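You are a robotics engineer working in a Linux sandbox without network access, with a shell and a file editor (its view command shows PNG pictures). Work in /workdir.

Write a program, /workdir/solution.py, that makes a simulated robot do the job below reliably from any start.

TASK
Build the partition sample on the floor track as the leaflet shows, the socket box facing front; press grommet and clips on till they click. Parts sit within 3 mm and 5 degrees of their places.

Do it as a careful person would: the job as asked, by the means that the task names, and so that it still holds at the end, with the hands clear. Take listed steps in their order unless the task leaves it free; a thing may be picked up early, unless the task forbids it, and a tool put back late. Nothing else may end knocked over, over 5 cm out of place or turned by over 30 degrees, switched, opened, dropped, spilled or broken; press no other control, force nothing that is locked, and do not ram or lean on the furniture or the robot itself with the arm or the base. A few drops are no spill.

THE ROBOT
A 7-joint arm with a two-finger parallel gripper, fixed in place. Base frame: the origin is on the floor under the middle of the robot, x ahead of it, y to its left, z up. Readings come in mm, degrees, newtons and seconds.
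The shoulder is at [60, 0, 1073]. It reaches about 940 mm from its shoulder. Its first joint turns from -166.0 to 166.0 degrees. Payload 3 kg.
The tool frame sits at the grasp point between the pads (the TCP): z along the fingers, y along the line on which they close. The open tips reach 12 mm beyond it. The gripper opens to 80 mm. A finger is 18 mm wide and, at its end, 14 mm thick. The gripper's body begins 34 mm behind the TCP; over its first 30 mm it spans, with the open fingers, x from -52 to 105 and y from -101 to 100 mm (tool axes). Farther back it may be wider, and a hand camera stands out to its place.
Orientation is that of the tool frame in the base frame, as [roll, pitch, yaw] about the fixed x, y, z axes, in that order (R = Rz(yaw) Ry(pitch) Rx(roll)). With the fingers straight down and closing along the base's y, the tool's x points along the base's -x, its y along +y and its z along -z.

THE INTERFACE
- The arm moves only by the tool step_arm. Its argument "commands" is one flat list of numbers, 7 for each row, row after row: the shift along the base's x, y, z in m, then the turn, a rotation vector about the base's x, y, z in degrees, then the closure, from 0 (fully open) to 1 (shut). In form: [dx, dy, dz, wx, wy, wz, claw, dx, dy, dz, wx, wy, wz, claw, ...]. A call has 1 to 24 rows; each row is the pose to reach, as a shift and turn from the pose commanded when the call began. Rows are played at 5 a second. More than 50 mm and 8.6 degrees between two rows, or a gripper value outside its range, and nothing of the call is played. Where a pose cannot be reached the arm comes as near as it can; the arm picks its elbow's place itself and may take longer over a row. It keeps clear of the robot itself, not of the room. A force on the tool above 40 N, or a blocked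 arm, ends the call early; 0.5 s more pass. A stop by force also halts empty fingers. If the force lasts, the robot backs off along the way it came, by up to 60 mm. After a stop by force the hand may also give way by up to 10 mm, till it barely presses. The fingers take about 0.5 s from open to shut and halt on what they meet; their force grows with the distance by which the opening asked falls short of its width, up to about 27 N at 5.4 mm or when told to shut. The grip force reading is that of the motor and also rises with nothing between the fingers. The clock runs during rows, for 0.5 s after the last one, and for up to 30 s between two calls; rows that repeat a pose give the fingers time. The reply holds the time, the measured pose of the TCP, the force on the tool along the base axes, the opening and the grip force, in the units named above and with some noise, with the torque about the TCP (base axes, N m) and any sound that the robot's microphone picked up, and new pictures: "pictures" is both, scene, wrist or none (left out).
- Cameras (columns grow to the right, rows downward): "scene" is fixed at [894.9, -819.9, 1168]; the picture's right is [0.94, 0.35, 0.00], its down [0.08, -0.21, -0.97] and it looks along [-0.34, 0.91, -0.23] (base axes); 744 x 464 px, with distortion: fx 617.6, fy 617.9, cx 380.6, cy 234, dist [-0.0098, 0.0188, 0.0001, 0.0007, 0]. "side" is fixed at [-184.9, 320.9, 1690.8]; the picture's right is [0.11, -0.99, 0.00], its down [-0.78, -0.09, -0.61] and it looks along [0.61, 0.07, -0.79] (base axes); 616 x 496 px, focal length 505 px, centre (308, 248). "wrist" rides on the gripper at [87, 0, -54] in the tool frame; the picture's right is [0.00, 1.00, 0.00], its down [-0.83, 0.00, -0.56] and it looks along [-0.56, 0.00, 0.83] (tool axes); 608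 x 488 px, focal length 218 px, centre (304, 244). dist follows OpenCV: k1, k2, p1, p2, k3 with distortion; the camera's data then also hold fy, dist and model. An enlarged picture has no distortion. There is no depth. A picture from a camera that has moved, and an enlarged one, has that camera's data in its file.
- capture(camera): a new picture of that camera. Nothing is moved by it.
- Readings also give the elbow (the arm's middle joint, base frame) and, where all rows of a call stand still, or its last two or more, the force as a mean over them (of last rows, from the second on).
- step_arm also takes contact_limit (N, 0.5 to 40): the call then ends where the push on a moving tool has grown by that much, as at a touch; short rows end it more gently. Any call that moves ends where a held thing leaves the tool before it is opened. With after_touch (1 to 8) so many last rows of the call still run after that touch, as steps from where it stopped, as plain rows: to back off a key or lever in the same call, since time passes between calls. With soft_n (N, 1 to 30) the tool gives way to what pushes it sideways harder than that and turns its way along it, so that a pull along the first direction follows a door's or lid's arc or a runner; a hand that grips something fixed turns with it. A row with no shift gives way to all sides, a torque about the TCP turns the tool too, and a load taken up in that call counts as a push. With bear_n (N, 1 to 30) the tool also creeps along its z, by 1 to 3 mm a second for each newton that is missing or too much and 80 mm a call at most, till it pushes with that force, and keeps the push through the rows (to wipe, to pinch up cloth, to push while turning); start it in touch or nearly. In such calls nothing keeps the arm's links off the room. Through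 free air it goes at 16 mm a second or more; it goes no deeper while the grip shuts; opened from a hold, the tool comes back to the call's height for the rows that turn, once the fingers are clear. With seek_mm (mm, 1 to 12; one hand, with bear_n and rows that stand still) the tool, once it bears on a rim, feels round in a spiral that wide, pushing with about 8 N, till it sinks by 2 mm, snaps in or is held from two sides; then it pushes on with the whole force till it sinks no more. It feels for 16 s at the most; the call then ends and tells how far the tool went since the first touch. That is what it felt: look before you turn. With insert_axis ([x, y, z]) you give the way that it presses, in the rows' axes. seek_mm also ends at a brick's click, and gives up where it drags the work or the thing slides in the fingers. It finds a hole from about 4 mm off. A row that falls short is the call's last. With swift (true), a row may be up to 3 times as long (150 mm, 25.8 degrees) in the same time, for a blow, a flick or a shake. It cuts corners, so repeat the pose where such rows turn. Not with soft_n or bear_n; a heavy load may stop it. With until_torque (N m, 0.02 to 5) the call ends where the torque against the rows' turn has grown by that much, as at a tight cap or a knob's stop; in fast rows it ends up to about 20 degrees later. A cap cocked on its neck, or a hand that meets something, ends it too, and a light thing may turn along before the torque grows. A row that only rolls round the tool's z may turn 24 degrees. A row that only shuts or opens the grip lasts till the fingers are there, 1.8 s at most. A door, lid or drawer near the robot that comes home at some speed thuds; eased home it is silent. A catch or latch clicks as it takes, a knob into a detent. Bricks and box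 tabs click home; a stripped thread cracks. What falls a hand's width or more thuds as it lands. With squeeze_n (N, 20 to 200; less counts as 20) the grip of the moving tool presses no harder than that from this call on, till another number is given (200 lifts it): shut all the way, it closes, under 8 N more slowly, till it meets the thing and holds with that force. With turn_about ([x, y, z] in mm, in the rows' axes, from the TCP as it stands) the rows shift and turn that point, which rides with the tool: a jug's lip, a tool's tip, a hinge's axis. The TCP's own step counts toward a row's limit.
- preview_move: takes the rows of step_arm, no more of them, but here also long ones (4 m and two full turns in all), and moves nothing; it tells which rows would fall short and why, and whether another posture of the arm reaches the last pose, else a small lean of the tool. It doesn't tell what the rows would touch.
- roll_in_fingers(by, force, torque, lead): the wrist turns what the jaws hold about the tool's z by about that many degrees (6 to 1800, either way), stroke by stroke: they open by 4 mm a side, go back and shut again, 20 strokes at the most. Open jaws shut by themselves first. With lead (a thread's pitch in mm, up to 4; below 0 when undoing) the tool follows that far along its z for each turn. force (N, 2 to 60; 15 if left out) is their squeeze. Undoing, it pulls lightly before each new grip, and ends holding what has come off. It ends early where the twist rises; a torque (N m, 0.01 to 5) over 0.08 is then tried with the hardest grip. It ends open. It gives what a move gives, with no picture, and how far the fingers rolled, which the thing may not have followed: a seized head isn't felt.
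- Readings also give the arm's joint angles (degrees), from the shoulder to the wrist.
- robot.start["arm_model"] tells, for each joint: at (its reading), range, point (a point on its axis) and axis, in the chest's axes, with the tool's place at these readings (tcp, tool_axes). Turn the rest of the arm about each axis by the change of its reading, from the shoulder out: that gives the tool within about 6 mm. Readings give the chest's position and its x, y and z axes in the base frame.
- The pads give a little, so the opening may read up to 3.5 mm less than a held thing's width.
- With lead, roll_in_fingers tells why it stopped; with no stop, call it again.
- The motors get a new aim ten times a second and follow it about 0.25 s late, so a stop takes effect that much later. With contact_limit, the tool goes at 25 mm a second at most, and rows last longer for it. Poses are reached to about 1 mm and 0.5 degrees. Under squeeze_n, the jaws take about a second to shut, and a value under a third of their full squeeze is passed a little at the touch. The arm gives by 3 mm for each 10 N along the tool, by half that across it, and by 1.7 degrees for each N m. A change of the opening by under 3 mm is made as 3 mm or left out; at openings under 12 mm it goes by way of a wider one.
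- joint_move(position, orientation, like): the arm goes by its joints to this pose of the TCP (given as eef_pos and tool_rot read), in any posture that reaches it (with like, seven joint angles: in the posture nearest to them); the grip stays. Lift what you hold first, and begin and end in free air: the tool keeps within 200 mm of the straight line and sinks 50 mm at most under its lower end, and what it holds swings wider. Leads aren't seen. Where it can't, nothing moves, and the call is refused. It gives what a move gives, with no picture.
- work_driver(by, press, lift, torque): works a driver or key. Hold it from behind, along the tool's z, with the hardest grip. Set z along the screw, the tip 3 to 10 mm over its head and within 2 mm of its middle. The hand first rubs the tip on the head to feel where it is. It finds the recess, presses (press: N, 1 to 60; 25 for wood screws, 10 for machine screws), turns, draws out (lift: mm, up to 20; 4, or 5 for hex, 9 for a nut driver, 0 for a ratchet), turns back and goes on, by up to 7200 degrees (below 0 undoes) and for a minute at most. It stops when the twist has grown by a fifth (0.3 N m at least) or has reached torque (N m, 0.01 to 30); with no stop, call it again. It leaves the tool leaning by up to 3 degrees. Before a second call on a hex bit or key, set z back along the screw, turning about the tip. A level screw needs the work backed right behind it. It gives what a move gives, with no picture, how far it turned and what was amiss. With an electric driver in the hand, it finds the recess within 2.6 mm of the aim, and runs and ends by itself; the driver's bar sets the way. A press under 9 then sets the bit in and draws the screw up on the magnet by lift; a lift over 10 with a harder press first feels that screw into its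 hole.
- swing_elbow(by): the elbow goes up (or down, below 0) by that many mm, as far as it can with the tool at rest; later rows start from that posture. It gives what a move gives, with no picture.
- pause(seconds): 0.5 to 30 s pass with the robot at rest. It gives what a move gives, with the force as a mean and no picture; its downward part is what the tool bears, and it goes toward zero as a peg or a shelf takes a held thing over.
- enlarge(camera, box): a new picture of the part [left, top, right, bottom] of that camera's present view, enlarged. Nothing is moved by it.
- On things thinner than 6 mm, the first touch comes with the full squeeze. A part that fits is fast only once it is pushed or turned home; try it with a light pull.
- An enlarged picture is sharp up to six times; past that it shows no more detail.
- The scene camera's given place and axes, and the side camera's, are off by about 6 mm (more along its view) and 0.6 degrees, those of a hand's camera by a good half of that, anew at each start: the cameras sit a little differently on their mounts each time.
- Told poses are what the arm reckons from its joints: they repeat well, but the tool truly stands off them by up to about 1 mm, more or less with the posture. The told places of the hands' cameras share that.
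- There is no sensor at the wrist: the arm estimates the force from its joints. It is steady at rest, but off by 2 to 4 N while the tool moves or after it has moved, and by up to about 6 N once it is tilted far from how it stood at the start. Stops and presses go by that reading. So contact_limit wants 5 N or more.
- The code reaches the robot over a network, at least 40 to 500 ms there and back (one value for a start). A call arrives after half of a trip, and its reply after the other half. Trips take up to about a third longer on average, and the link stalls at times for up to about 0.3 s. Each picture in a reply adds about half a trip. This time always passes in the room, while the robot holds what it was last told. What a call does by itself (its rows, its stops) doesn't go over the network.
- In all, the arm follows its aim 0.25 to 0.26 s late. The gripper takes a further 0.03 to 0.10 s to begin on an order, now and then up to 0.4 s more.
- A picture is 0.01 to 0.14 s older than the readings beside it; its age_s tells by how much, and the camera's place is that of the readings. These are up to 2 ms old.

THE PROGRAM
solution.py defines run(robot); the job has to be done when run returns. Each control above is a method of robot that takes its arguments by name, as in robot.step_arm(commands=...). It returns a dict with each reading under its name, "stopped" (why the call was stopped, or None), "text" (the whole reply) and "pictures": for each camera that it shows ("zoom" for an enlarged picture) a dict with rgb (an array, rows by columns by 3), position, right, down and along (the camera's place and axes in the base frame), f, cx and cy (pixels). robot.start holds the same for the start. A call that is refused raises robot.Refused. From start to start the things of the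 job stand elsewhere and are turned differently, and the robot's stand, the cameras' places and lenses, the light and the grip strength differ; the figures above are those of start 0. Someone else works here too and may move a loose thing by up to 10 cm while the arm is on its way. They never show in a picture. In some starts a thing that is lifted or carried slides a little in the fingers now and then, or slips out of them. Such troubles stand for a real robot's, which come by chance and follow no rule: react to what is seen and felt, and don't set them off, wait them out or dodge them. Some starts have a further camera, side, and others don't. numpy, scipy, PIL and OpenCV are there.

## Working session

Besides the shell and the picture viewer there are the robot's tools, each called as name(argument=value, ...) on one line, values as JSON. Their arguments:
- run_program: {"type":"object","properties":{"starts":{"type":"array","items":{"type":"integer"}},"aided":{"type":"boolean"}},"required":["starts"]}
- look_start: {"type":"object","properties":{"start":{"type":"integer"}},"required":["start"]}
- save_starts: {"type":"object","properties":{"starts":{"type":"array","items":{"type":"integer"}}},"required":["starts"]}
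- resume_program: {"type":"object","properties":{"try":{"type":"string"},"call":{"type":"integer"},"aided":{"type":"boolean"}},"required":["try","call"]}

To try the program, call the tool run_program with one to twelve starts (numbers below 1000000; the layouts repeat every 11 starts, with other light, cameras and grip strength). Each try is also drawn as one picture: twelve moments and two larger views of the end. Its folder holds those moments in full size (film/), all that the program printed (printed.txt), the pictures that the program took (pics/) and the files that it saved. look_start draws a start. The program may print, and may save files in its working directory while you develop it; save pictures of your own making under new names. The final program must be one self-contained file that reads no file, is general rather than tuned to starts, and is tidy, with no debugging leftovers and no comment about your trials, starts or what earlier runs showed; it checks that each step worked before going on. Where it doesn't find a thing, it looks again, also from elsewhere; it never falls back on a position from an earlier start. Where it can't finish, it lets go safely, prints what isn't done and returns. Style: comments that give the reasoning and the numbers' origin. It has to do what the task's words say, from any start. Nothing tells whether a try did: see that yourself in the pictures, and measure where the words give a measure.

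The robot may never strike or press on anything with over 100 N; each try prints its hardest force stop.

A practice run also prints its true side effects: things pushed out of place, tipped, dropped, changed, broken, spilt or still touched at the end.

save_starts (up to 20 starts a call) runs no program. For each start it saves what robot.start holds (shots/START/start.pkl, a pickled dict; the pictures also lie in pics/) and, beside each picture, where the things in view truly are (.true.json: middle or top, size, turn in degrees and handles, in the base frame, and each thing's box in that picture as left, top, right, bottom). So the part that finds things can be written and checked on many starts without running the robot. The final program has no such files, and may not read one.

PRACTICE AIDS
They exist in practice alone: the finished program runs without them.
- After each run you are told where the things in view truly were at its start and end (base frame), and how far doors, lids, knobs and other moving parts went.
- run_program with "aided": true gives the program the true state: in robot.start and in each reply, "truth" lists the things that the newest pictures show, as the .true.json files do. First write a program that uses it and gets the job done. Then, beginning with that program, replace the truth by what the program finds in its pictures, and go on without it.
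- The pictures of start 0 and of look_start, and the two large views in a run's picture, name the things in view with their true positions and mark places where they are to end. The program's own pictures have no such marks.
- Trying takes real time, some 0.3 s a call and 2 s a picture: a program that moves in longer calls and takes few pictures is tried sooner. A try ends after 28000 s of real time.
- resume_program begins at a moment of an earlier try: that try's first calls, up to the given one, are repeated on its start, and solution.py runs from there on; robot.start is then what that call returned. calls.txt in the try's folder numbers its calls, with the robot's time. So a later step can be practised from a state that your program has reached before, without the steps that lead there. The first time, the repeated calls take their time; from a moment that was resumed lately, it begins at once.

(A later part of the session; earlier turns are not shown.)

```bash
cd /workdir && cat src/g_survey.py src/h_grasp.py
```

```text
# ---------------------------------------------------------------------------
# Looking over the bench, at first and whenever something isn't where it was.
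# ---------------------------------------------------------------------------

FIELD = 660.0, 350.0     # how far along and across the floor track parts are looked for: the whole bench
# How the kit comes laid out, the plainest parts first. Any other way of lying is tried after these.
LAID_OUT = {GREEN: shift(z=SHELF), PINK: shift(z=SHELF), HEAD: np.eye(4), WOOL: np.eye(4), BOX: np.eye(4),
            CONDUIT: shift(z=SHELF), STUD: np.eye(4), CLIP: CLIP.resting(turn('y', 90)), GROMMET: np.eye(4)}
SIDES = 0, 70, -70, 140  # from where to look at a thing in turn, in degrees from the way that the arm reaches


def outline(*things, margin=8.0):
    """Points that a picture of these things has to take in."""
    return np.vstack([apply(t.pose, block(*zip(t.shape.low - margin, t.shape.high + margin))) for t in things])


class Surveyor(Mover):

    def __init__(self, robot):
        super().__init__(robot)
        self.base = self.home = None     # the floor track, and its pose as first measured
        self.built = {}                  # the parts that are in, by the name of their place
        self.lost = []                   # the kinds of the parts that are missing, and where they were last
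        self.trodden = None              # corners of the rectangle in which things have stood, in the track's frame

    def loose(self):
        return [part for part in self.parts if part is not self.held and part not in self.built.values()]

    def look(self, target, points, sides):
        """Pictures of these points. Each side is a turn from the way that the arm reaches, a lean and a distance."""
        outward = heading(target - self.chain.shoulder)
        return [self.arm.photo(points) for turned, lean, distance in sides
                if self.turn_to(target, outward + turned, lean, distance)]

    def far_side(self):
        """Across the floor track, away from the robot."""
        floor = self.floor()
        return floor[:3, 1] * np.sign(floor[:3, 1] @ (floor[:3, 3] - self.chain.shoulder))

    def sweep_bench(self, turned=0.0):
        """Pictures in a zigzag along the bench, so that each spot is seen from several places."""
        views, floor, back = [], self.floor(), self.far_side()
        for k, along in enumerate(np.linspace(-430, 430, 6)):
            target = apply(floor, (along, 0, PLATE)) + 60 * (-1) ** k * back
            if self.turn_to(target, heading(back) + turned * (-1) ** k, (20, 0)[k % 2], 440):
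                views.append(self.arm.photo(apply(floor, block((along - 200, along + 200), both(240), (0, 120)))))
        return views

    def floor(self):
        return self.base.pose @ shift(z=-PLATE)

    def find_track(self):
        """The fixed camera is aimed at the work, so the search begins on its axis."""
        scene = camera_of(self.arm.robot.start['pictures']['scene'])
        aim = scene[:3, 3] + scene[:3, 2] * (BENCH + 110 - scene[2, 3]) / scene[2, 2] - self.chain.shoulder
        for swing, reach in [(0, np.clip(np.hypot(*aim[:2]), 400, 700))] + [(a, 520) for a in (25, -25, 60, -60, 100, -100)]:
            spot = shift(*self.chain.shoulder[:2], BENCH) @ turn('z', heading(aim) + swing) @ shift(reach)
            views = self.look(spot[:3, 3], None, [(0, 0, 480)])
            for base in hunt(BASE, [shift(z=PLATE)], views, [], spot, (450, 450)):
                if worth(base, views, []) > 0.55:
                    return base, views
        raise Trouble('the floor track was not found')

    def find_leaflet(self, views):
        """It is the tallest thing on the bench, so the hand stays high till it is found. Its plain outline
        is easily matched by chance; the real one scores 0.8. The search begins behind the floor track."""
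        for along, across in ((0, 300), (-400, 300), (400, 300), (-550, 0), (550, 0)):
            target = apply(self.floor(), (along, 0, 140)) + across * self.far_side()
            views += self.look(target, None, [(30, -20, 480), (-30, -20, 480)])
            for sheet in hunt(LEAFLET, [np.eye(4)], views, self.fixtures, self.floor(), (FIELD[0], FIELD[1] + 100), 3):
                if worth(sheet, views, self.fixtures) > 0.68:
                    self.fixtures.append(sheet)
                    self.tallest = SHELF + GREEN.shape.high[2]
                    return

    def survey(self):
        """Finds the floor track, the leaflet and all the parts, and calibrates the hand camera; returns its views."""
        arm = self.arm
        arm.opening = 0.0                # shut fingers hide the least
        self.base, views = self.find_track()
        self.fixtures.append(self.base)
        views += self.sweep_bench()
        arm.mount.tint = np.median(np.vstack([view.image[::8, ::8].reshape(-1, 3) for view in views]), axis=0)
        calibrate(self.base, views, [], arm.mount)
        self.find_leaflet(views)
        # Views from all round, near and far, tell the camera's shift from its turn.
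        views += self.look(self.base.pose[:3, 3], outline(self.base), [
            (0, -20, 330), (-90, 35, 260), (-90, -20, 420), (90, -20, 330), (90, 35, 420), (0, 30, 260)])
        calibrate(self.base, views, self.fixtures, arm.mount)
        turn_to_front(self.base, views, self.fixtures)
        self.home, self.bench = self.base.pose, self.floor()[2, 3]
        trace('calibrated', self.home[:3, 3], heading(self.home[:3, 0]), six(twist(arm.mount.six)), agreement(self.base, views))  # DEV
        for sheet in self.things([self.base]):
            seat(sheet, views, self.fixtures, 12)
            self.fixtures.append(Thing(PROP, sheet.pose))
        for kind, rest in LAID_OUT.items():
            wanted = sum(place.kind is kind for place in PLACES)
            missing = wanted - self.gather(kind, wanted, rest, views)
            self.lost += [(kind, None)] * missing
        feet = [thing for thing in self.things() if thing.shape not in (GREEN.shape, PINK.shape)]
        feet = np.vstack([apply(inv(self.home) @ thing.pose, thing.shape.corners)[:, :2] for thing in feet])
        self.trodden = feet.min(0), feet.max(0)
        return views

    def gather(self, kind, wanted, rest, views):
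        """Takes up to wanted parts that the views show into the list of known things; returns how many."""
        count = 0
        for part in hunt(kind, [rest], views, self.things(), self.floor(), FIELD, wanted):
            if count < wanted and self.inspect(part, views):
                count += 1
                self.note(part, views)
        return count

    def look_closer(self, part, turned):
        return self.look(part.middle, outline(part, margin=20), [(turned, -5, 270)])

    def inspect(self, part, views):
        """Looks closer, from side after side, till it is clear that a part is there and which way round."""
        others, close = self.things(), []
        for turned in SIDES + (None,):
            lead = turn_right_way(part, views + close, others)
            score = worth(part, close or views, others)
            trace('inspect', part.kind.name, '%.2f lead %.1f' % (score, lead), [v.number for v in close])  # DEV
            if score > SURE and lead > 2 or turned is None or len(close) > 1 and lead > 2:
                return score > DOUBTFUL + 0.05
            close += self.look_closer(part, turned)
            seat(part, views + close, others)

    def examine(self, part, views):
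        """The same for a part that may lie any way; returns its credence."""
        others, close = self.things(), []
        for turned in SIDES:
            close += self.look_closer(part, turned)
            if len(close) > 1 and (fit_freely(part, views + close, others, self.bench) > 2
                                   or credence(part, close, others) < DOUBTFUL):
                break
        square_up(part, views + close, others, self.bench)
        trace('examine', part.kind.name, '%.2f' % credence(part, close or views, others), apply(inv(self.home), part.middle), 'up', part.pose[2, :3], 'low %.1f' % (lowest([part]) - self.bench), [v.number for v in close])  # DEV
        return credence(part, close or views, others)

    def on_shelf(self, part):
        return part.pose[2, 2] > 0.995 and abs(part.pose[2, 3] - self.bench - SHELF) < 3

    def note(self, part, views):
        """Adds a part to the known things, and the rack or the holder that it stands in."""
        self.parts.append(part)
        trace('found', part.kind.name, part.middle, heading(part.pose[:3, 0]), part.pose[2, :3])  # DEV
        if part.kind is CONDUIT and self.on_shelf(part):
            spot = shift(*part.middle[:2], self.bench)
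            self.fixtures += hunt(HOLDER, [np.eye(4)], views, self.fixtures, spot, (6, 6))[:1]
        if part.kind in BOARDS and self.on_shelf(part) and not any(t.shape is RACK.shape for t in self.fixtures):
            racks = [Part(RACK, part.pose @ inv(slot)) for slot in SLOTS]
            self.fixtures.append(max(racks, key=lambda rack: agreement(rack, views, self.things(), 1.5).share))
        if part.kind is PINK and part.pose[:3, 0] @ self.home[:3, 0] < 0:
            part.pose = part.pose @ HALF_Z       # it looks the same both ways; leave it as it stands

    def forget(self, part):
        """The part no longer counts as built in."""
        self.built = {name: other for name, other in self.built.items() if other is not part}

    def lose(self, part):
        self.lost.append((part.kind, self.arm.pose @ part.pose if part.held else part.pose))
        self.parts.remove(part)
        self.forget(part)
        if part is self.held:
            self.held = None

    def review(self, views):
        """Checks that the loose parts in these views still stand where they did; False if one doesn't."""
        others, still = self.things(), True
        for part in self.loose():
            seen = agreement(part, views, others, 1.0)
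            if seen.count > max(40, 0.5 * seen.offered, 0.2 * len(part.shape.marks)) and seen.share < DOUBTFUL:
                seat(part, views, others, 6)
                trace('review', part.kind.name, seen, worth(part, views, others), [v.number for v in views])  # DEV
                if worth(part, views, others) < DOUBTFUL + 0.05:
                    self.lose(part)
                    still = False
        return still

    def seek(self, kind, last):
        """Looks for a part under the pose that it had last, and then tile by tile over the bench.
        A doubtful match is only taken if there is no better one anywhere."""
        tiles = [apply(self.floor(), (along, 0, 0)) + across * self.far_side() for along in (0, -400, 400) for across in (-110, 190)]
        if last is not None:
            under = np.r_[apply(last, kind.shape.middle)[:2], self.bench]
            tiles = [under] + sorted(tiles, key=lambda tile: np.linalg.norm(tile - under))
        rests = [kind.resting(rest) for rest in kind.rests] + [LAID_OUT[kind]] * (kind in (GREEN, PINK, CONDUIT))
        best, found = DOUBTFUL + 0.05, None
        for tile in tiles:
            sides = [(turned, lean, 400) for turned, lean in ((0, 20), (60, -5), (-60, -5), (150, 0))]
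            views = self.look(tile, tile + drum(220, (0, 150)), sides)
            for part in hunt_fallen(kind, rests, views, self.things(), shift(*tile), 230, last)[:2] if views else ():
                score = self.examine(part, views) if best < SURE else 0
                if score > best:
                    best, found = score, (part, views)
            if best > SURE:
                break
        if not found:
            raise Trouble('the %s was not found' % kind.name, 4)
        self.note(*found)
        self.review(found[1])            # only now, as the part may hide others
        return found[0]


# ---------------------------------------------------------------------------
# Choosing a grasp that suits both where a part is and where it is to go.
# ---------------------------------------------------------------------------

SPARE = 16.0             # the fingers come down this much wider than the part
LET_GO = 7.0             # and open by this much to let go of it
STAND_OFF = 14.0         # the last look at a part is taken with the fingertips this far from it
# The hand's underside for a part between the fingers: from x, to x, and its z, with 3 mm to spare.
UNDERSIDE = (-24, 24, -31), (-56, -22, -39), (71, 116, -45), (-49, 49, -105)

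Grasps = collections.namedtuple('Grasps', 'pose width depth touch size cost')
Plan = collections.namedtuple('Plan', 'cost grasp width depth goal number')


def pinch_grasps(shape, pinch, axes):
    """Slides the pads over a pinch's faces, from every direction."""
    cell = max(0.75, np.sqrt(np.ptp(pinch.xs) * np.ptp(pinch.zs)) / 45)
    xs, zs = (np.linspace(*span, 2 * int(np.ptp(span) / cell) + 1)[1::2] for span in (pinch.xs, pinch.zs))
    face = block(xs, [0], zs)
    cell_area = np.ptp(pinch.xs) * np.ptp(pinch.zs) / len(face)
    for lean, flip in itertools.product(range(0, 360, 10 if pinch.round else 5), (0, 180)):
        tool = pointing_down(flip, lean)
        seen, body = apply(inv(tool), face), apply(inv(axes @ tool), shape.skeleton)
        beside = body[(np.abs(body[:, 1]) > pinch.width / 2 + 1) & (np.abs(body[:, 1]) < pinch.width / 2 + 34)]
        low, high = seen[:, 0].min(), seen[:, 0].max()
        for x in np.linspace(low, high, 2 * (3 if pinch.round else 13) + 1)[1:-1]:
            strip = seen[np.abs(seen[:, 0] - x) < 9]
            deepest = min([beside[np.abs(beside[:, 0] - x) < 11.2, 2].min(initial=np.inf) - 14]
                          + [body[(body[:, 0] > x + a) & (body[:, 0] < x + b), 2].min(initial=np.inf) - z
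                             for a, b, z in UNDERSIDE])
            for depth in (7, 9.5, 12, 16, 22):
                z = strip[:, 2].min() - cell / 2 + depth - 12
                under = strip[np.abs(strip[:, 2] - z - 3) < 9]
                if z > deepest or len(under) * cell_area < 45:
                    continue
                touch = under.mean(0)
                size = np.linalg.norm(under - touch, axis=1).mean()
                # Prefer much of the pad in touch, about its middle, and a reserve for sliding.
                cost = (pinch.cost + 120 / (len(under) * cell_area) + 8 / depth
                        + ((touch[0] - x) / 4) ** 2 + ((touch[2] - z - 3) / 7) ** 2)
                yield axes @ tool @ shift(x, 0, z), pinch.width, depth, apply(axes @ tool, touch), size, cost


@functools.lru_cache(maxsize=None)
def grasps_of(kind):
    """All the ways to pinch a kind of part, in its own frame."""
    found = [grasp for pinch in kind.pinches for spin in (range(0, 180, 15) if pinch.round and kind is BOX else [0])
             for grasp in pinch_grasps(kind.shape, pinch, turn('z', spin) @ pinch.axes)]
    return Grasps(*map(np.array, zip(*found)))


def fouls(kind, grasp, width):
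    """True if the open fingers would meet the part itself, say the bridge beside a clip's leg."""
    return any(clearance([Thing(fingers(round(width + wider)), grasp)], [Thing(kind.shape, np.eye(4))], 2) < 1.5
               for wider in (LET_GO, SPARE))


# A few points on the hand's underside, and on a fingertip whose pad lies at y = 0.
PROBES = np.vstack([PALM.skeleton, CAMERA.skeleton])
PROBES = PROBES[np.unique((PROBES / 22).round(), axis=0, return_index=True)[1]]
PROBES = PROBES[PROBES[:, 2] > -130]
TIP = block(both(9), (0, 14), [12])


class Relief:
    """The heights of things on a 3 mm grid: a rough test of very many poses of the hand at once."""

    def __init__(self, things, bench):
        corners = [apply(thing.pose, thing.shape.corners) for thing in things]
        self.low = np.vstack(corners).min(0)[:2] - 9
        self.heights = np.zeros(self.cells(np.vstack(corners)).max(0) + 4)
        for thing, points in zip(things, corners):
            (left, near), (right, far) = self.cells(points).min(0), self.cells(points).max(0) + 1
            grid = block(self.low[0] + 3 * np.arange(left, right), self.low[1] + 3 * np.arange(near, far), [bench])
            back, sky = inv(thing.pose), 1e6
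            share = thing.shape.cut(apply(back, (*thing.middle[:2], bench + sky)), apply(back, grid), 0.5)
            patch = self.heights[left:right, near:far]
            np.maximum(patch, (bench + sky * (1 - np.minimum(share, 2))).reshape(patch.shape), out=patch)

    def cells(self, points):
        return np.round((points[..., :2] - self.low) / 3).astype(int)

    def clear(self, tools, openings):
        tips = [(TIP + openings[:, None, None] * (0, 0.5, 0)) * (1, side, 1) for side in both(1)]
        points = np.concatenate(tips + [np.broadcast_to(PROBES, (len(tools),) + PROBES.shape)], axis=1)
        points = points @ tools[:, :3, :3].transpose(0, 2, 1) + tools[:, None, :3, 3]
        cells = np.clip(self.cells(points), 0, np.array(self.heights.shape) - 1)
        return (points[..., 2] > self.heights[cells[..., 0], cells[..., 1]]).all(1)


class Planner(Surveyor):

    def __init__(self, robot):
        super().__init__(robot)
        self.shunned = []        # tool poses at which something went wrong; the next try is to differ

    def awkwardness(self, kind, grasps, pose):
        """For each grasp, how bad it is with the part at this pose; inf if the hand would meet the bench."""
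        up = pose[2] @ grasps.pose                  # the tool's axes' heights, and its own
        tilt = np.degrees(np.arccos(np.clip(-up[:, 2], -1, 1)))
        body = (up[:, :3] @ np.vstack([PALM.corners, CAMERA.corners]).T).min(1)
        tips = 12 * up[:, 2] - 9 * np.abs(up[:, 0]) - (grasps.width / 2 + SPARE / 2 + 14) * np.abs(up[:, 1])
        spare = up[:, 3] - self.bench + np.minimum(body - 1.5, tips)
        lever = np.linalg.norm(np.cross(grasps.touch - kind.shape.middle, pose[2, :3]), axis=1)
        cost = (tilt / 25) ** 2 + 0.2 * kind.heft * lever / grasps.size + np.maximum(0, 4 - spare) / 4
        return np.where((tilt < 62) & (spare > 1.5), cost, np.inf)

    def rated(self, kind, grasps, poses, wider, relief):
        """The awkwardness of every grasp at each of these poses; inf where it is plainly out of reach or blocked."""
        known, costs = {}, np.full((len(poses), len(grasps.pose)), np.inf)
        for row, pose in zip(costs, poses):
            key = pose[2].round(2).tobytes()
            if key not in known:
                known[key] = self.awkwardness(kind, grasps, pose)
            some = np.flatnonzero(known[key] < np.inf)
            some = some[self.chain.may_reach(pose @ grasps.pose[some])]
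            some = some[relief.clear(pose @ grasps.pose[some], np.minimum(80, grasps.width[some] + wider))]
            row[some] = known[key][some]
        return costs

    def best_tool(self, tools, costs, width, depth, rise, things, margin=1.0):
        """Of these tool poses, the one that the hand can best come to, leave, and rise from
        by rise mm, with margin mm to spare: its cost and its number."""
        tried = np.flatnonzero(costs < np.inf)
        best = np.inf, None
        if not len(tried):
            return best
        backs = tools[tried] @ shift(z=-depth - STAND_OFF)
        joints, reached = self.chain.solve(np.vstack([tools[tried], shift(z=rise) @ tools[tried], backs]))
        joints = joints.reshape(3, -1, 7)
        costs = np.where(reached.reshape(3, -1).all(0), costs[tried] + 0.27 * self.chain.strain(joints).sum(0), np.inf)
        for failed in self.shunned:
            costs += [8 * np.exp(-np.sum((np.array(apart(failed, tool)) / 20) ** 2)) for tool in tools[tried]]
        for n in np.argsort(costs):
            if costs[n] + 0.3 >= best[0]:
                break
            tool, back = tools[tried[n]], backs[n]
            ways = [tool, between(tool, back, 0.5)] + [shift(z=z) @ back for z in (0, 30, 60, 90)]
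            least = min(10.0, self.arm_room(joints[:, n], things) - 10)
            for pose in ways + [shift(z=z) @ tool for z in range(20, int(rise), 20)]:
                least = clearance(hand_at(pose, width), things + [STAND], least) if least >= margin else least
            if least >= margin:
                best = min(best, (costs[n] + 3 / (least - margin + 1), tried[n]), key=lambda option: option[0])
        return best

    def plan(self, part, things, goals, entry=10.0):
        """The best grasp for bringing part, among things, to one of the goals from entry mm above it."""
        kind, grasps, relief = part.kind, grasps_of(part.kind), Relief(things, self.bench)
        starts, goals = part.pose @ np.array(kind.twins), np.array(goals)
        taking = self.rated(kind, grasps, starts, SPARE, relief)
        some = taking.min(0) < np.inf
        grasps, taking = Grasps(*(field[some] for field in grasps)), taking[:, some]
        putting = 1.5 * self.rated(kind, grasps, goals, LET_GO, relief)
        bound = grasps.cost + taking.min(0) + putting.min(0) + 0.6
        # Grasps from one direction and near each other mostly fare alike, so each family sends three at a time.
        sent, queue, best = collections.Counter(), [], None
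        for i in np.argsort(bound)[:np.isfinite(bound).sum()]:
            family = np.r_[grasps.pose[i, :3, :3].ravel() * 20, grasps.pose[i, :3, 3] / 25].round().astype(int).tobytes()
            queue.append((sent[family] // 3, bound[i], i))
            sent[family] += 1
        queue = (i for _, _, i in sorted(queue) if not fouls(kind, grasps.pose[i], grasps.width[i]))
        for tries, i in enumerate(queue):
            if tries >= 250 or best and (tries >= 40 or bound[i] >= best.cost):
                break
            pose, width, depth = grasps.pose[i], grasps.width[i], grasps.depth[i]
            take, s = self.best_tool(starts @ pose, taking[:, i], min(80, width + SPARE), depth, 35, things)
            if s is not None:
                put, g = self.best_tool(goals @ pose, putting[:, i], width + LET_GO, depth, entry + 30, things)
                if grasps.cost[i] + take + put < (best.cost if best else np.inf):
                    twin = kind.twins[s]
                    best = Plan(grasps.cost[i] + take + put, twin @ pose, width, depth, goals[g] @ inv(twin), g)
        return best

    def spots(self, kind, rest, things):
        """Places on the bench where a part so turned has room, the roomiest and handiest first: poses
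        on the bench's top. The bench runs along the floor track and lies under all that has stood on it."""
        floor, (low, high) = self.floor(), self.trodden
        grid = block(np.arange(low[0] + 40, high[0] - 40, 20), np.arange(low[1] + 40, high[1] - 40, 20), [0])
        points = apply(floor, grid + (0, 0, 10))
        room = np.min([t.shape.gap(apply(inv(t.pose), points)) for t in things], axis=0)
        worth = np.minimum(room, 190) - 0.3 * np.abs(np.linalg.norm((points - self.chain.shoulder)[:, :2], axis=1) - 540)
        found, places = [], []
        for i in np.argsort(-worth):
            if len(found) < 3 and room[i] > 30 and all(np.linalg.norm(grid[i] - other) > 90 for other in found):
                found.append(grid[i])
        for spot, yaw in itertools.product(found, range(0, 360, 30)):
            lying = shift(*spot) @ turn('z', yaw) @ kind.resting(rest)
            inner = apply(lying, kind.shape.core.corners)[:, :2]
            if (inner > low).all() and (inner < high).all() and clearance([Thing(kind.shape, floor @ lying)], things, 12) >= 12:
                places.append(floor @ shift(*spot) @ turn('z', yaw))
        return places

    def free_poses(self, kind, rests, things):
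        return [place @ kind.resting(rest) for rest in rests for place in self.spots(kind, rest, things)]

    def stages(self, kind, goals):
        """The ways in which a part can lie on the bench: how many carries each is from the goals, the
        turn, and the turns from which it can be let go. A clip rocks onto its legs from a lean of
        25 degrees (its middle of mass is 24 mm over feet 22 mm long), so 12 are safe."""
        leans = [np.eye(4)] + [turn(axis, a) for axis in 'xy' for a in both(12) if kind in (CLIP, GROMMET)]
        left = [(rest, [lean @ rest for lean in leans]) for rest in kind.lies]
        grasps, found = grasps_of(kind), []
        useful = np.any([(goal @ grasps.pose)[:, 2, 2] < -np.cos(np.radians(35)) for goal in goals], axis=0)
        for carries in (1, 2, 3):
            next_to = [stage for stage in left
                       if (useful & (self.awkwardness(kind, grasps, self.floor() @ kind.resting(stage[0])) < np.inf)).any()]
            left = [stage for stage in left if not any(stage is other for other in next_to)]
            for rest, releases in next_to:
                found.append((carries, rest, releases))
                for release in releases:
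                    useful = useful | (self.awkwardness(kind, grasps, self.floor() @ kind.resting(release)) < np.inf)
        return found

    def detour(self, part, things, goals, entry, most):
        """The first carry of a way that sets part down, so many times at most, and takes it anew:
        its plan and where the part will lie."""
        kind = part.kind
        for carries, rest, releases in self.stages(kind, goals):
            places = self.spots(kind, rest, things) if carries <= most else []
            for _ in range(4):
                stops = [place @ kind.resting(release) for place in places for release in releases]
                plan = stops and self.plan(part, things, stops)
                if not plan:
                    break
                place = places[plan.number // len(releases)]
                there = Part(kind, place @ kind.resting(rest) @ inv(stops[plan.number]) @ plan.goal)
                if (self.plan(there, things, goals, entry) if carries == 1
                        else self.detour(there, things, goals, entry, carries - 1)):
                    return plan, there.pose
                places = [other for other in places if apart(place, other)[1] > 35]
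        return None
```

```bash
cd /workdir && cat src/i_handle.py
```

```text
# ---------------------------------------------------------------------------
# Taking a part, setting it down, putting it in and pressing it home.
# ---------------------------------------------------------------------------

# A part can slide between the pads, along the tool's x and z, and swing about the line between them.
SLIDES = block(np.arange(-9, 9.1, 1.5), np.arange(-6, 15.1, 1.5), np.arange(-21, 21.1, 1.5))
SLIDE_MOVES = np.array([shift(x, 0, z) @ turn('y', angle) for x, z, angle in SLIDES])
# Where to aim (mm) at each try to get a part in. The closest fits leave 0.6 mm a side.
DITHER = (0, 0), (0, 0), (0.9, 0), (-0.9, 0), (0, 0.9), (0, -0.9), (1.9, 0), (-1.9, 0), (0, 1.9), (0, -1.9)
# The task allows 3 mm and 5 degrees; the rest is left for errors of measuring.
NEAR_ENOUGH = 2.2, 3.5


class Handler(Planner):

    def __init__(self, robot):
        super().__init__(robot)
        self.hold = None         # the plan by which the held part was taken
        self.grip_width = 0.0
        self.origins = []        # where it can go back to
        self.slots = []          # the poses from which boards have been taken out of the rack
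        self.aim = None          # the tool pose that the work at hand leads to
        self.clicked = set()     # the names of the places whose parts have clicked home

    def in_room(self, part):
        return Thing(part.shape, self.arm.pose @ part.pose) if part.held else part

    def in_sample(self, part):
        return (np.abs(apply(inv(self.home), part.middle)[:2]) < BASE.shape.high[:2]).all()

    def goals(self, place):
        return self.home @ shift(z=place.loose) @ place.pose @ np.array(place.kind.twins)

    def still_photo(self, *things, margin=8.0):
        self.arm.rest()
        return self.arm.photo(outline(*map(self.in_room, things), margin=margin))

    def feel_height(self, views):
        """The pictures leave a doubt of 2 mm about how far the fingertips lie ahead of the camera.
        A light touch on a block of the floor track (20 mm high) settles it."""
        arm = self.arm
        tools = np.array([self.home @ shift(x, 0, 20 + 12) @ pointing_down(yaw) for x in both(55.5) for yaw in range(0, 360, 30)])
        number = self.best_tool(shift(z=5) @ tools, np.zeros(len(tools)), 0, 0, 25, self.things(), 4)[1]
        if number is None:
            return
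        self.travel(shift(z=30) @ tools[number])
        touched = arm.feel(shift(z=6) @ tools[number]) and not arm.feel(shift(z=-8) @ tools[number], 1)
        error = arm.pose[2, 3] - tools[number, 2, 3]
        trace('felt', touched, error, self.home[2, 3] + error, arm.force)  # DEV
        arm.line(shift(z=30) @ tools[number], 10)
        if touched and abs(error) < 4:
            calibrate(self.base, views, self.things(), arm.mount, self.home[2, 3] + error)
            self.home, self.bench = self.base.pose, self.floor()[2, 3]
            for thing in self.things([self.base]):
                thing.pose = shift(z=error) @ thing.pose

    def confirm(self, part, view):
        """Measures a part anew where it stood; one that isn't there any more is lost."""
        others = self.things()
        was = part.pose  # DEV
        fit([(part, level_axes(part), (2, 2, 0.5, 0.7, 0.7, 2))], [view], others)
        trace('confirm', part.kind.name, six(inv(was) @ part.pose), agreement(part, [view], others), '%.2f' % worth(part, [view], others), view.number)  # DEV
        seen = agreement(part, [view], others, 0.7)
        if seen.count > 25 and seen.share < DOUBTFUL:
            self.lose(part)
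            raise Trouble('the %s is not where it was' % part.kind.name)

    def take(self, part, plan):
        """Looks from above, looks again from close by, and only then closes in and grips."""
        arm, name = self.arm, part.kind.name

        def tool(back=0.0):
            return part.pose @ plan.grasp @ shift(z=-back)

        back, self.aim = plan.depth + STAND_OFF, tool()
        arm.grip(plan.width + SPARE)
        height = max(self.tallest + 20, lowest(self.moving(tool(back))) - self.bench + 40)
        up = self.ascent(tool(back), height, step=5)
        if not up:
            raise Trouble('the %s is out of reach' % name)
        self.travel(up[0][-1])
        view = self.still_photo(part, margin=90)
        if not self.review([view]):
            raise Trouble('something near the %s has been moved' % name)
        self.confirm(part, view)
        if not arm.follow([shift(*tool(back)[:3, 3] - up[0][0][:3, 3]) @ pose for pose in up[0][::-1]], contact_limit=8):
            raise Trouble('the hand met something on its way to the %s' % name)
        self.confirm(part, self.still_photo(part))
        if not (arm.feel(tool(back), 5) and arm.feel(tool(), 3)):
            arm.line(tool(back), 10)
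            raise Trouble('the fingers met something at the %s' % name)
        arm.settle(tool())
        # The squeeze is at its full 27 N when the opening asked is 5.4 mm short.
        arm.grip(plan.width - 6 if plan.width > 20 else 0)
        trace('grip', name, plan.width, arm.width, arm.squeeze, arm.force, 'off', six(inv(tool()) @ arm.pose))  # DEV
        if not max(1, plan.width - 4.5) < arm.width < plan.width + 2:
            arm.grip(plan.width + SPARE)
            arm.line(tool(back), 10)
            raise Trouble('the fingers did not close on the %s as they should' % name)
        self.origins = [] if self.in_sample(part) else [part.pose @ twin for twin in part.kind.twins]
        self.slots += self.origins if part.kind in BOARDS and self.on_shelf(part) else []
        self.forget(part)
        self.held, self.hold, self.grip_width = part, plan, arm.width
        # The pads centre the part between them; in their plane it stays where it was.
        miss = untwist(inv(tool()) @ arm.pose) * (1, 0, 1, 0, 1, 0)
        part.pose, part.held = inv(plan.grasp @ twist(miss)), True
        if not arm.line(shift(z=35) @ arm.pose, 6):
            raise Trouble('the %s did not come away' % name)
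        self.check_hold(self.still_photo(part))

    def holding(self):
        """Empty fingers close on to the opening asked."""
        return self.arm.width > self.grip_width - 1.5

    def check_hold(self, view):
        """Measures how the part sits between the fingers, in which it may have slid."""
        part = self.held
        if not self.holding():
            raise Trouble('the %s slipped out of the fingers' % part.kind.name)
        others, pads = self.things(), inv(part.pose) @ shift(z=12 - min(self.hold.depth, 18) / 2)
        options = [Thing(part.shape, part.pose, True) for _ in range(3)]
        search(options[2], pads, SLIDE_MOVES, [view], others)
        # The flat pads let it neither roll nor turn much; a little is left for errors of the camera's seat.
        fit([(options[0], pads, (1.5, 0.8, 1.5, 0.1, 2, 0.7))], [view], others, (1.0, 0.5, 0.25))
        for option in options[1:]:
            fit([(option, pads, (3, 0.8, 3, 0.1, 3, 0.7))], [view], others)
        seen = [agreement(option, [view], others) for option in options]
        ways = [np.linalg.norm(apply(option.pose - part.pose, part.shape.corners), axis=1).max() for option in options]
        # A slide has to do better than chance could, and a picture that shows next to nothing proves none.
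        scores = [share - 0.8 / np.sqrt(count + 1) * min(1.5, way / 6) for (share, count, _), way in zip(seen, ways)]
        best = np.argmax(scores) if seen[0].count > 20 else 0
        trace('hold', part.kind.name, six(options[best].pose @ inv(part.pose)), '%.2f %d' % seen[best][:2], view.number, self.arm.width, 'SLID' * int(ways[best] > 4), best, np.round(scores, 2))  # DEV
        part.pose = options[best].pose

    def let_go(self, lies):
        """Opens the fingers, draws them back and rises; the part is expected at lies."""
        arm, part = self.arm, self.held
        self.held, part.held, part.pose = None, False, lies
        arm.grip(max(self.hold.width + LET_GO, 14))      # under 12 mm the fingers overshoot
        arm.line(arm.pose @ shift(z=-self.hold.depth - STAND_OFF), 5)
        arm.line(shift(z=30) @ arm.pose, 15)

    def set_down(self, goal, lies):
        """Puts the held part on the bench at goal, from which it settles to lies."""
        arm, part = self.arm, self.held

        def tool(height):
            """If making up for a slide would take the hand into the bench, the part is set down askew."""
            for share in np.linspace(0, 1, 6):
                pose = goal @ between(inv(part.pose), self.hold.grasp, share)
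                pose = shift(z=lowest([Thing(part.shape, goal)]) - lowest([Thing(part.shape, pose @ part.pose)])) @ pose
                if lowest(hand_at(pose, self.hold.width + LET_GO)) > self.bench + 1:
                    break
            return shift(z=height) @ pose

        self.aim = tool(0)
        self.travel(tool(35))
        self.check_hold(self.still_photo(part))
        if not (arm.feel(tool(35)) and arm.feel(tool(6))):
            raise Trouble('the %s met something as it was set down' % part.kind.name)
        arm.feel(tool(-0.3), 1.5)
        trace('set down', six(inv(goal) @ arm.pose @ part.pose), arm.stopped, arm.force)  # DEV
        self.still_photo(part)  # DEV
        self.let_go(lies)
        view = self.still_photo(part, margin=30)
        seat(part, [view], self.things(), 8)
        trace('lies', six(inv(lies) @ part.pose))  # DEV
        self.confirm(part, view)

    def best_goal(self, goals, entry, costs=0.0):
        """The number of the goal that suits the held part best as it really sits in the fingers, if any does.
        The hand's shape is rounded outward, so a millimetre of overlap is allowed."""
        part, hold = self.held, self.hold
        grasp = Grasps(*(np.array([field]) for field in (inv(part.pose), hold.width, hold.depth, part.shape.middle, 1, 0)))
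        costs = costs + np.concatenate([self.awkwardness(part.kind, grasp, goal) for goal in goals])
        return self.best_tool(goals @ inv(part.pose), costs, hold.width + LET_GO, hold.depth, entry + 30, self.things(), -1)[1]

    def free_slots(self, kind):
        return [slot for slot in self.slots if has_room(Part(kind, slot), self.loose())]

    def park(self):
        """Puts the held part back where it was taken from, or else on a free spot. A board needs its rack."""
        kind = self.held.kind
        goals = self.free_slots(kind) if kind in BOARDS else self.origins + self.free_poses(kind, kind.lies, self.things())
        number = self.best_goal(np.array(goals), 10, np.arange(len(goals)) >= len(self.origins)) if goals else None
        if number is None:
            raise Trouble('there is nowhere to put the %s down' % kind.name)
        self.hold = self.hold._replace(grasp=inv(self.held.pose))
        self.set_down(goals[number], goals[number])

    def refit(self, views):
        """The arm's reckoning is off by up to 1 mm, differently in each posture. So the sample
        is measured anew from the posture in which the work is done."""
        own = {name: inv(self.base.pose) @ part.pose for name, part in self.built.items()}
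        self.base.pose = self.home
        fit([(self.base, np.eye(4), (0.6, 0.6, 0.4, 0.04, 0.04, 0.1))], views, self.in_view(), (1.0, 0.5, 0.25))
        trace('base', six(inv(self.home) @ self.base.pose), agreement(self.base, views, self.in_view()), [v.number for v in views])  # DEV
        for name, part in self.built.items():
            part.pose = self.base.pose @ own[name]

    def in_view(self):
        return self.things() + ([self.held] if self.held else [])

    def seen_at(self, part, views):
        """The pose that the views give a part of the sample, which has only its fit's play."""
        copy, others = Thing(part.shape, part.pose), [thing for thing in self.in_view() if thing is not part]
        fit([(copy, np.eye(4), (1, 1, 0.7, 0.7, 0.7, 1))], views, others, (1.5, 1.0, 0.5, 0.25))
        trace('  ', part.kind.name, six(inv(part.pose) @ copy.pose), agreement(copy, views, others))  # DEV
        return copy.pose

    def guidance(self, place, views):
        """How far the parts that guide this one stand off their places where it meets them (x, y).
        With the boards in, the head track's edges can't be told from theirs, so it is left as last seen."""
        mouth = place.pose[:3, 3] + (0, 0, place.entry)
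        offsets = []
        for name in place.guides:
            guide, home = self.built[name], PLACE[name].pose
            pose = guide.pose if place.kind is CLIP else self.seen_at(guide, views)
            point = np.clip(apply(inv(home), mouth), guide.shape.low, guide.shape.high)
            offsets.append(apply(inv(self.base.pose) @ pose, point) - apply(home, point))
        return np.mean(offsets, axis=0)[:2] * place.along if offsets else np.zeros(2)

    def put(self, place):
        """Lowers the held part into its place by sight, ready to stop at a touch, and lets go."""
        arm, part = self.arm, self.held
        number = self.best_goal(self.goals(place), place.entry)
        if number is None:
            raise Trouble('the %s has slid too far in the fingers' % part.kind.name)
        # Name the part's axes anew, so that the chosen twin is the place's own pose.
        twin = part.kind.twins[number]
        part.pose, self.aim = part.pose @ inv(twin), self.goals(place)[number] @ inv(part.pose)
        target = Thing(part.shape, self.home @ place.pose)

        def tool(height, aside=(0, 0)):
            return self.base.pose @ shift(*aside, height) @ place.pose @ inv(part.pose)

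        # The part hides much of its place, so look from beside it first: on its own side, or else the robot's.
        side = np.sign(place.pose[1, 3] or apply(inv(self.home), self.chain.shoulder)[1]) * (120 if part.kind is HEAD else 60)
        beside = []
        if self.chain.solve([tool(place.entry + 30, (0, side))])[1][0]:
            self.travel(tool(place.entry + 30, (0, side)))
            beside = [self.still_photo(self.base, target, *(self.built[name] for name in place.guides))]
            self.refit(beside)
        self.travel(tool(place.entry + 30))
        clicks = arm.clicks
        for dither in DITHER:
            arm.line(tool(place.entry + 12), 8)
            view = self.still_photo(part, target, margin=20)
            self.check_hold(view)
            self.refit(beside + [view])
            if self.lower(place, tool, self.guidance(place, beside + [view]) + dither):
                break
            if not arm.line(shift(z=tool(place.entry + 12)[2, 3] - arm.pose[2, 3]) @ arm.pose, 8):
                raise Trouble('the %s is jammed' % place.name)
        else:
            raise Trouble('the %s does not go in' % place.name)
        self.let_go(arm.pose @ part.pose if place.clicks else self.base.pose @ place.pose)
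        self.built[place.name] = part
        if arm.clicks > clicks:
            self.clicked.add(place.name)
        self.measure(place.name)

    def lower(self, place, tool, aim):
        """One try to get the held part in, slowest at the mouth; True if it is deep enough to be let go."""
        arm, part = self.arm, self.held
        # A board comes down 3 mm clear of the frame, and meets its rail and end stops (22 mm high) last.
        outward = np.array([0, np.sign(place.pose[1, 3])])
        mouth = 24 if part.kind in BOARDS else place.entry
        above = np.r_[np.arange(place.entry + 8, mouth + 5, -4.5), mouth + 4]
        below = np.r_[np.arange(mouth + 2.5, mouth - 4, -1.5), np.arange(mouth - 4, 0, -4.5)]
        below = np.r_[below[below > place.loose + 4], place.loose + np.array([4, 2.5, 1, -0.3, -1.2])]
        above, below = ([tool(height, aim + outward * np.interp(height, (34, 50), (0.3, 3))) for height in heights]
                        for heights in (above, below))
        if arm.follow(above, contact_limit=8):
            arm.settle(above[-1])
            arm.follow(below, contact_limit=8)
        trace('down', place.name, 'aim', aim, 'height %.1f' % ((inv(self.base.pose) @ arm.pose @ part.pose)[2, 3] - place.pose[2, 3]), arm.stopped, arm.force, arm.torque, arm.width, arm.clicks)  # DEV
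        # A long part that catches at one end swings in the fingers before the arm feels anything.
        self.check_hold(self.still_photo(part))
        corners = part.shape.corners
        heights = (apply(inv(self.base.pose) @ arm.pose @ part.pose, corners) - apply(place.pose, corners))[:, 2]
        trace('heights', heights.min(), heights.mean(), heights.max())  # DEV
        return heights.mean() < place.loose + 3 and heights.max() < place.loose + 4.5

    def press(self, name, step, most):
        """Presses on a part's top with both fingertips, side by side across the sample. Each step (mm)
        adds about 2.5 N for each mm; it ends at a click, at most newtons, or at the robot's own stop."""
        arm, part = self.arm, self.built[name]
        top = apply(part.pose, (0, 0, part.shape.high[2]))
        opening = max(0, np.ptp(part.shape.corners[:, 1]) - 20)
        tools = np.array([shift(*top) @ shift(z=12) @ pointing_down(heading(self.home[:3, 0]) + yaw) for yaw in (0, 180)])
        number = self.best_tool(shift(z=3) @ tools, np.zeros(2), opening, 0, 25, self.things([part]))[1]
        if number is None:
            raise Trouble('there is no room to press the %s' % name)
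        arm.grip(opening)
        self.travel(shift(z=25) @ tools[number])
        arm.settle(shift(z=3) @ tools[number])
        clicks, idle = arm.clicks, arm.rest()[2]
        for _ in range(int(40 / step)):
            moved = arm.follow([shift(z=-step) @ arm.pose])
            trace('press', name, 'over home %.2f' % (arm.pose[2, 3] - 12 - apply(self.base.pose @ PLACE[name].pose, (0, 0, part.shape.high[2]))[2]), arm.force, arm.stopped, arm.clicks)  # DEV
            if not moved or arm.clicks > clicks or arm.force[2] - idle > most:
                break
        if arm.clicks > clicks:
            self.clicked.add(name)
        part.pose = self.base.pose @ PLACE[name].pose
        arm.line(shift(z=55) @ tools[number], 10)
        self.measure(name)

    def measure(self, name):
        """Sees how a part sits from where the hand has risen, and in case of doubt from two more sides.
        A board is seen edge-on from there, which always leaves doubt."""
        part = self.built[name]
        start, views = part.pose, [self.still_photo(part, margin=40)]
        self.refit(views)
        part.pose = self.seen_at(part, views)
        seen = agreement(part, views, self.things(), 0.7)
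        if self.sits(name) and seen.share > SURE and part.kind not in BOARDS:
            return
        views += self.look(part.middle, outline(part, margin=40), [(60, -15, 280), (-60, -15, 280)])
        self.refit(views)
        part.pose = start
        if not locate(part, views, self.things()):
            self.lose(part)
            raise Trouble('the %s did not stay in its place' % name)
        trace('MEASURED', name, *self.offset(name), agreement(part, views, self.things()), [v.number for v in views])  # DEV

    def offset(self, name):
        """How far a part of the sample is from its place: its middle's shift, and its turn."""
        part, home = self.built[name], self.base.pose @ PLACE[name].pose
        return apply(inv(home), part.middle) - part.shape.middle, apart(home, part.pose)[1]

    def sits(self, name):
        way, angle = self.offset(name)
        return np.linalg.norm(way) < NEAR_ENOUGH[0] and angle < NEAR_ENOUGH[1]
```

```bash
cd /workdir && cat src/j_job.py src/z_dev.py
```

```text
# ---------------------------------------------------------------------------
# The job.
# ---------------------------------------------------------------------------

PATIENCE = 10            # troubles at one step of the leaflet before giving up


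class Builder(Handler):

    def done(self, place):
        return place.name in self.built and (not place.clicks or place.name in self.clicked)

    def carry(self, part, plan, lies):
        trace('detour', part.kind.name, 'cost %.1f' % plan.cost, plan.width, plan.depth, plan.grasp[:3, 3])  # DEV
        self.take(part, plan)
        self.set_down(plan.goal, lies)

    def move_aside(self, part):
        """Sets a part that is in the way on a free spot; False if it can't be taken."""
        goals = self.free_poses(part.kind, part.kind.rests, self.things()) if part.kind not in BOARDS else []
        plan = goals and self.plan(part, self.things([part]), goals)
        if plan:
            self.carry(part, plan, plan.goal)
        return bool(plan)

    def bring_nearer(self, board, cost):
        """A board that can only be reached at one end would swing in the fingers. It is
        moved to the rack's other slot if that is clearly easier; False if it isn't."""
        slots = self.free_slots(board.kind)
        plan = self.plan(board, self.things([board]), slots, RACK.shape.high[2] - SHELF) if slots else None
        if plan and plan.cost < cost - 4:
            self.carry(board, plan, plan.goal)
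            return True
        return False

    def fetch(self, place):
        """Takes a part for this place. One that lies the wrong way is first set down so
        that it can be taken well; if that won't do, it is brought into the open or a neighbour makes room."""
        goals = self.goals(place)
        for part in self.loose():
            if self.in_sample(part) and part.kind is not place.kind:
                self.move_aside(part)
        for most in (3, 2, 1, 0):
            parts = [part for part in self.loose() if part.kind is place.kind]
            parts = [part for part in parts if self.in_sample(part)] or parts
            plans = [(self.plan(part, self.things([part]), goals, place.entry), part) for part in parts]
            plans = [pair for pair in plans if pair[0]]
            if plans:
                plan, part = min(plans, key=lambda pair: pair[0].cost)
                if most and part.kind in BOARDS and self.bring_nearer(part, plan.cost):
                    continue
                trace('plan', place.name, 'cost %.1f' % plan.cost, plan.width, plan.depth, plan.grasp[:3, 3])  # DEV
                return self.take(part, plan)
            detours = ((part, self.detour(part, self.things([part]), goals, place.entry, carries))
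                       for carries in range(1, most + 1) for part in parts)
            part, detour = next((pair for pair in detours if pair[1]), (None, None))
            if not detour:
                break
            self.carry(part, *detour)
        gaps = [(clearance([part], parts, 130), part) for part in self.loose()]
        any(self.move_aside(part) for gap, part in sorted(gaps, key=lambda pair: pair[0]) if gap < 130)
        raise Trouble('there was no way to take the %s' % place.kind.name)

    def adopt(self, part):
        """A part that slipped may have fallen into its place. A round one's twins are 30 degrees apart."""
        for place, twin in itertools.product(PLACES, part.kind.twins):
            way, angle = apart(part.pose @ twin, self.home @ place.pose)
            if place.kind is part.kind and place.name not in self.built and way < 3 + place.loose * place.clicks and angle < 16:
                if angle < 5 or part.kind in ROUND:
                    part.pose, self.built[place.name] = part.pose @ twin, part
                    self.clicked.discard(place.name)

    def mend(self, place):
        """A part that sits too high is pressed down lightly; one that is still off is put in anew,
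        twice at the most and if it can be taken at all."""
        name = place.name
        if not self.sits(name) and self.offset(name)[0][2] > 1.5:
            self.press(name, 1.5, 8)
        for _ in range(2):
            part = self.built[name]
            plan = not self.sits(name) and self.plan(part, self.things([part]), self.goals(place), place.entry)
            if plan:
                self.take(part, plan)
                self.put(place)

    def work(self, place):
        """One step of the leaflet."""
        trace('=====', place.name)  # DEV
        name = place.name
        if name not in self.built:
            self.clicked.discard(name)
            self.fetch(place)
            self.put(place)
        if not place.clicks:
            self.mend(place)
        # The robot stops a push at 40 N. Only a brisker one carries on to the 45 N that a fit may take.
        for step in (2, 7):
            if not self.done(place):
                self.press(name, step, 45)
        trace('offset', name, *self.offset(name))  # DEV
        if not self.done(place):
            self.forget(self.built[name])        # so that it is put on anew
            raise Trouble('it did not click')

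    def recover(self):
        """Gets the hand clear and empty, and finds what has gone missing."""
        if self.held and not self.holding():
            self.lose(self.held)
        self.rise(self.tallest + 20)
        if self.held:
            self.check_hold(self.still_photo(self.held))
            self.park()
        while self.lost:
            self.adopt(self.seek(*self.lost[0]))
            self.lost.pop(0)

    def build(self):
        views = self.survey()
        with contextlib.suppress(Trouble):
            self.feel_height(views)
        troubles, upset = collections.Counter(), bool(self.lost)
        while not all(map(self.done, PLACES)):
            place = next(place for place in PLACES if not self.done(place))
            try:
                if upset:
                    self.recover()
                upset = False
                self.work(place)
            except Trouble as trouble:
                print('%s: %s' % (place.name, trouble))
                trace('TROUBLE', trouble, self.arm.stopped); snapshot(self)  # DEV
                troubles[place.name] += trouble.weight
                if troubles[place.name] >= PATIENCE:
                    return
                if self.aim is not None and not self.lost:
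                    self.shunned.append(self.aim)
                upset, self.aim = True, None

    def withdraw(self):
        """Leaves the hand empty and clear of everything."""
        arm = self.arm
        if self.held and self.holding():
            with contextlib.suppress(Trouble):
                self.park()
        if self.held:
            arm.feel(shift(z=self.bench - lowest(self.moving(arm.pose))) @ arm.pose, limit=6)
            self.let_go(arm.pose @ self.held.pose)
        self.rise(280)


def run(robot):
    builder = Builder(robot)
    try:
        builder.build()
    except (Trouble, robot.Refused) as trouble:
        print('stopped: %s' % trouble)
    with contextlib.suppress(robot.Refused):
        builder.withdraw()
    for place in PLACES:
        if not builder.done(place):
            print('not done: %s' % place.name)
        elif not builder.sits(place.name):
            print('may be off its place: %s' % place.name)
    trace('cpu', time.process_time())  # DEV


import pickle, time  # DEV
KNOWN = {'stops so far', 'text', 'time_s', 'eef_pos', 'tool_rot', 'wrist_force', 'ft_torque', 'width', 'grasp_force', 'joint angles', 'elbow', 'chest position', 'chest axes', 'pictures', 'truth', 'arm_model', 'mean force', "joints allow a turn about the tool's z of"}  # DEV
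KEPT = []; TRACE = 'trace.txt'  # DEV
np.set_printoptions(precision=2, suppress=True, linewidth=170)  # DEV
def trace(*a):  # DEV
    if a[0] != 'reply' or a[1]: print(*a, file=open(TRACE, 'a'))  # DEV
def keep(view, reply):  # DEV
    KEPT.append(1); view.number = len(KEPT)  # DEV
    pic = dict(reply['pictures']['zoom']); pic['rgb'] = cv2.imencode('.png', pic['rgb'])[1]  # DEV
    with open('views.pkl', 'ab') as f: pickle.dump((pic, view.tool, view.width, view.mount.six.copy() if view.mount else None, reply.get('truth')), f)  # DEV
def truth_parts(truth):  # DEV
    K = {'steel': STUD, 'wool': WOOL, 'blue': BOX, 'head': HEAD, 'white': CONDUIT, 'green': GREEN, 'pink': PINK, 'black': GROMMET, 'orange': CLIP}  # DEV
    out = []  # DEV
    for t in truth:  # DEV
        if t['name'].split()[0] not in K: continue  # DEV
        k = K[t['name'].split()[0]]; P = shift(*t['centre'][:2], t['foot_top_z'][0] - 0.5) @ turn('z', t['yaw'])  # DEV
        if k is CLIP and t['tilt'] > 45: P = P @ shift(z=11) @ turn('y', 90) @ shift(0, 0, -15.5)  # DEV
        out.append(Part(k, P))  # DEV
    return out  # DEV
def six(T): return untwist(T) * [1, 1, 1, 57.3, 57.3, 57.3]  # DEV
def snapshot(b):  # DEV
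    row = lambda t: (getattr(getattr(t, 'kind', None), 'name', 'prop'), np.array(b.arm.pose @ t.pose if t.held else t.pose))  # DEV
    state = dict(six=b.arm.mount.six, tint=b.arm.mount.tint, home=b.home, bench=b.bench, trodden=b.trodden, slots=b.slots, clicked=b.clicked, time=b.arm.time,  # DEV
                 fixtures=[row(t) for t in b.fixtures], parts=[row(t) for t in b.parts if not t.held], built={n: row(p) for n, p in b.built.items()},  # DEV
                 lost=[(k.name, p) for k, p in b.lost] + [row(t) for t in b.parts if t.held])  # DEV
    with open('states.pkl', 'ab') as f: pickle.dump(state, f)  # DEV
```

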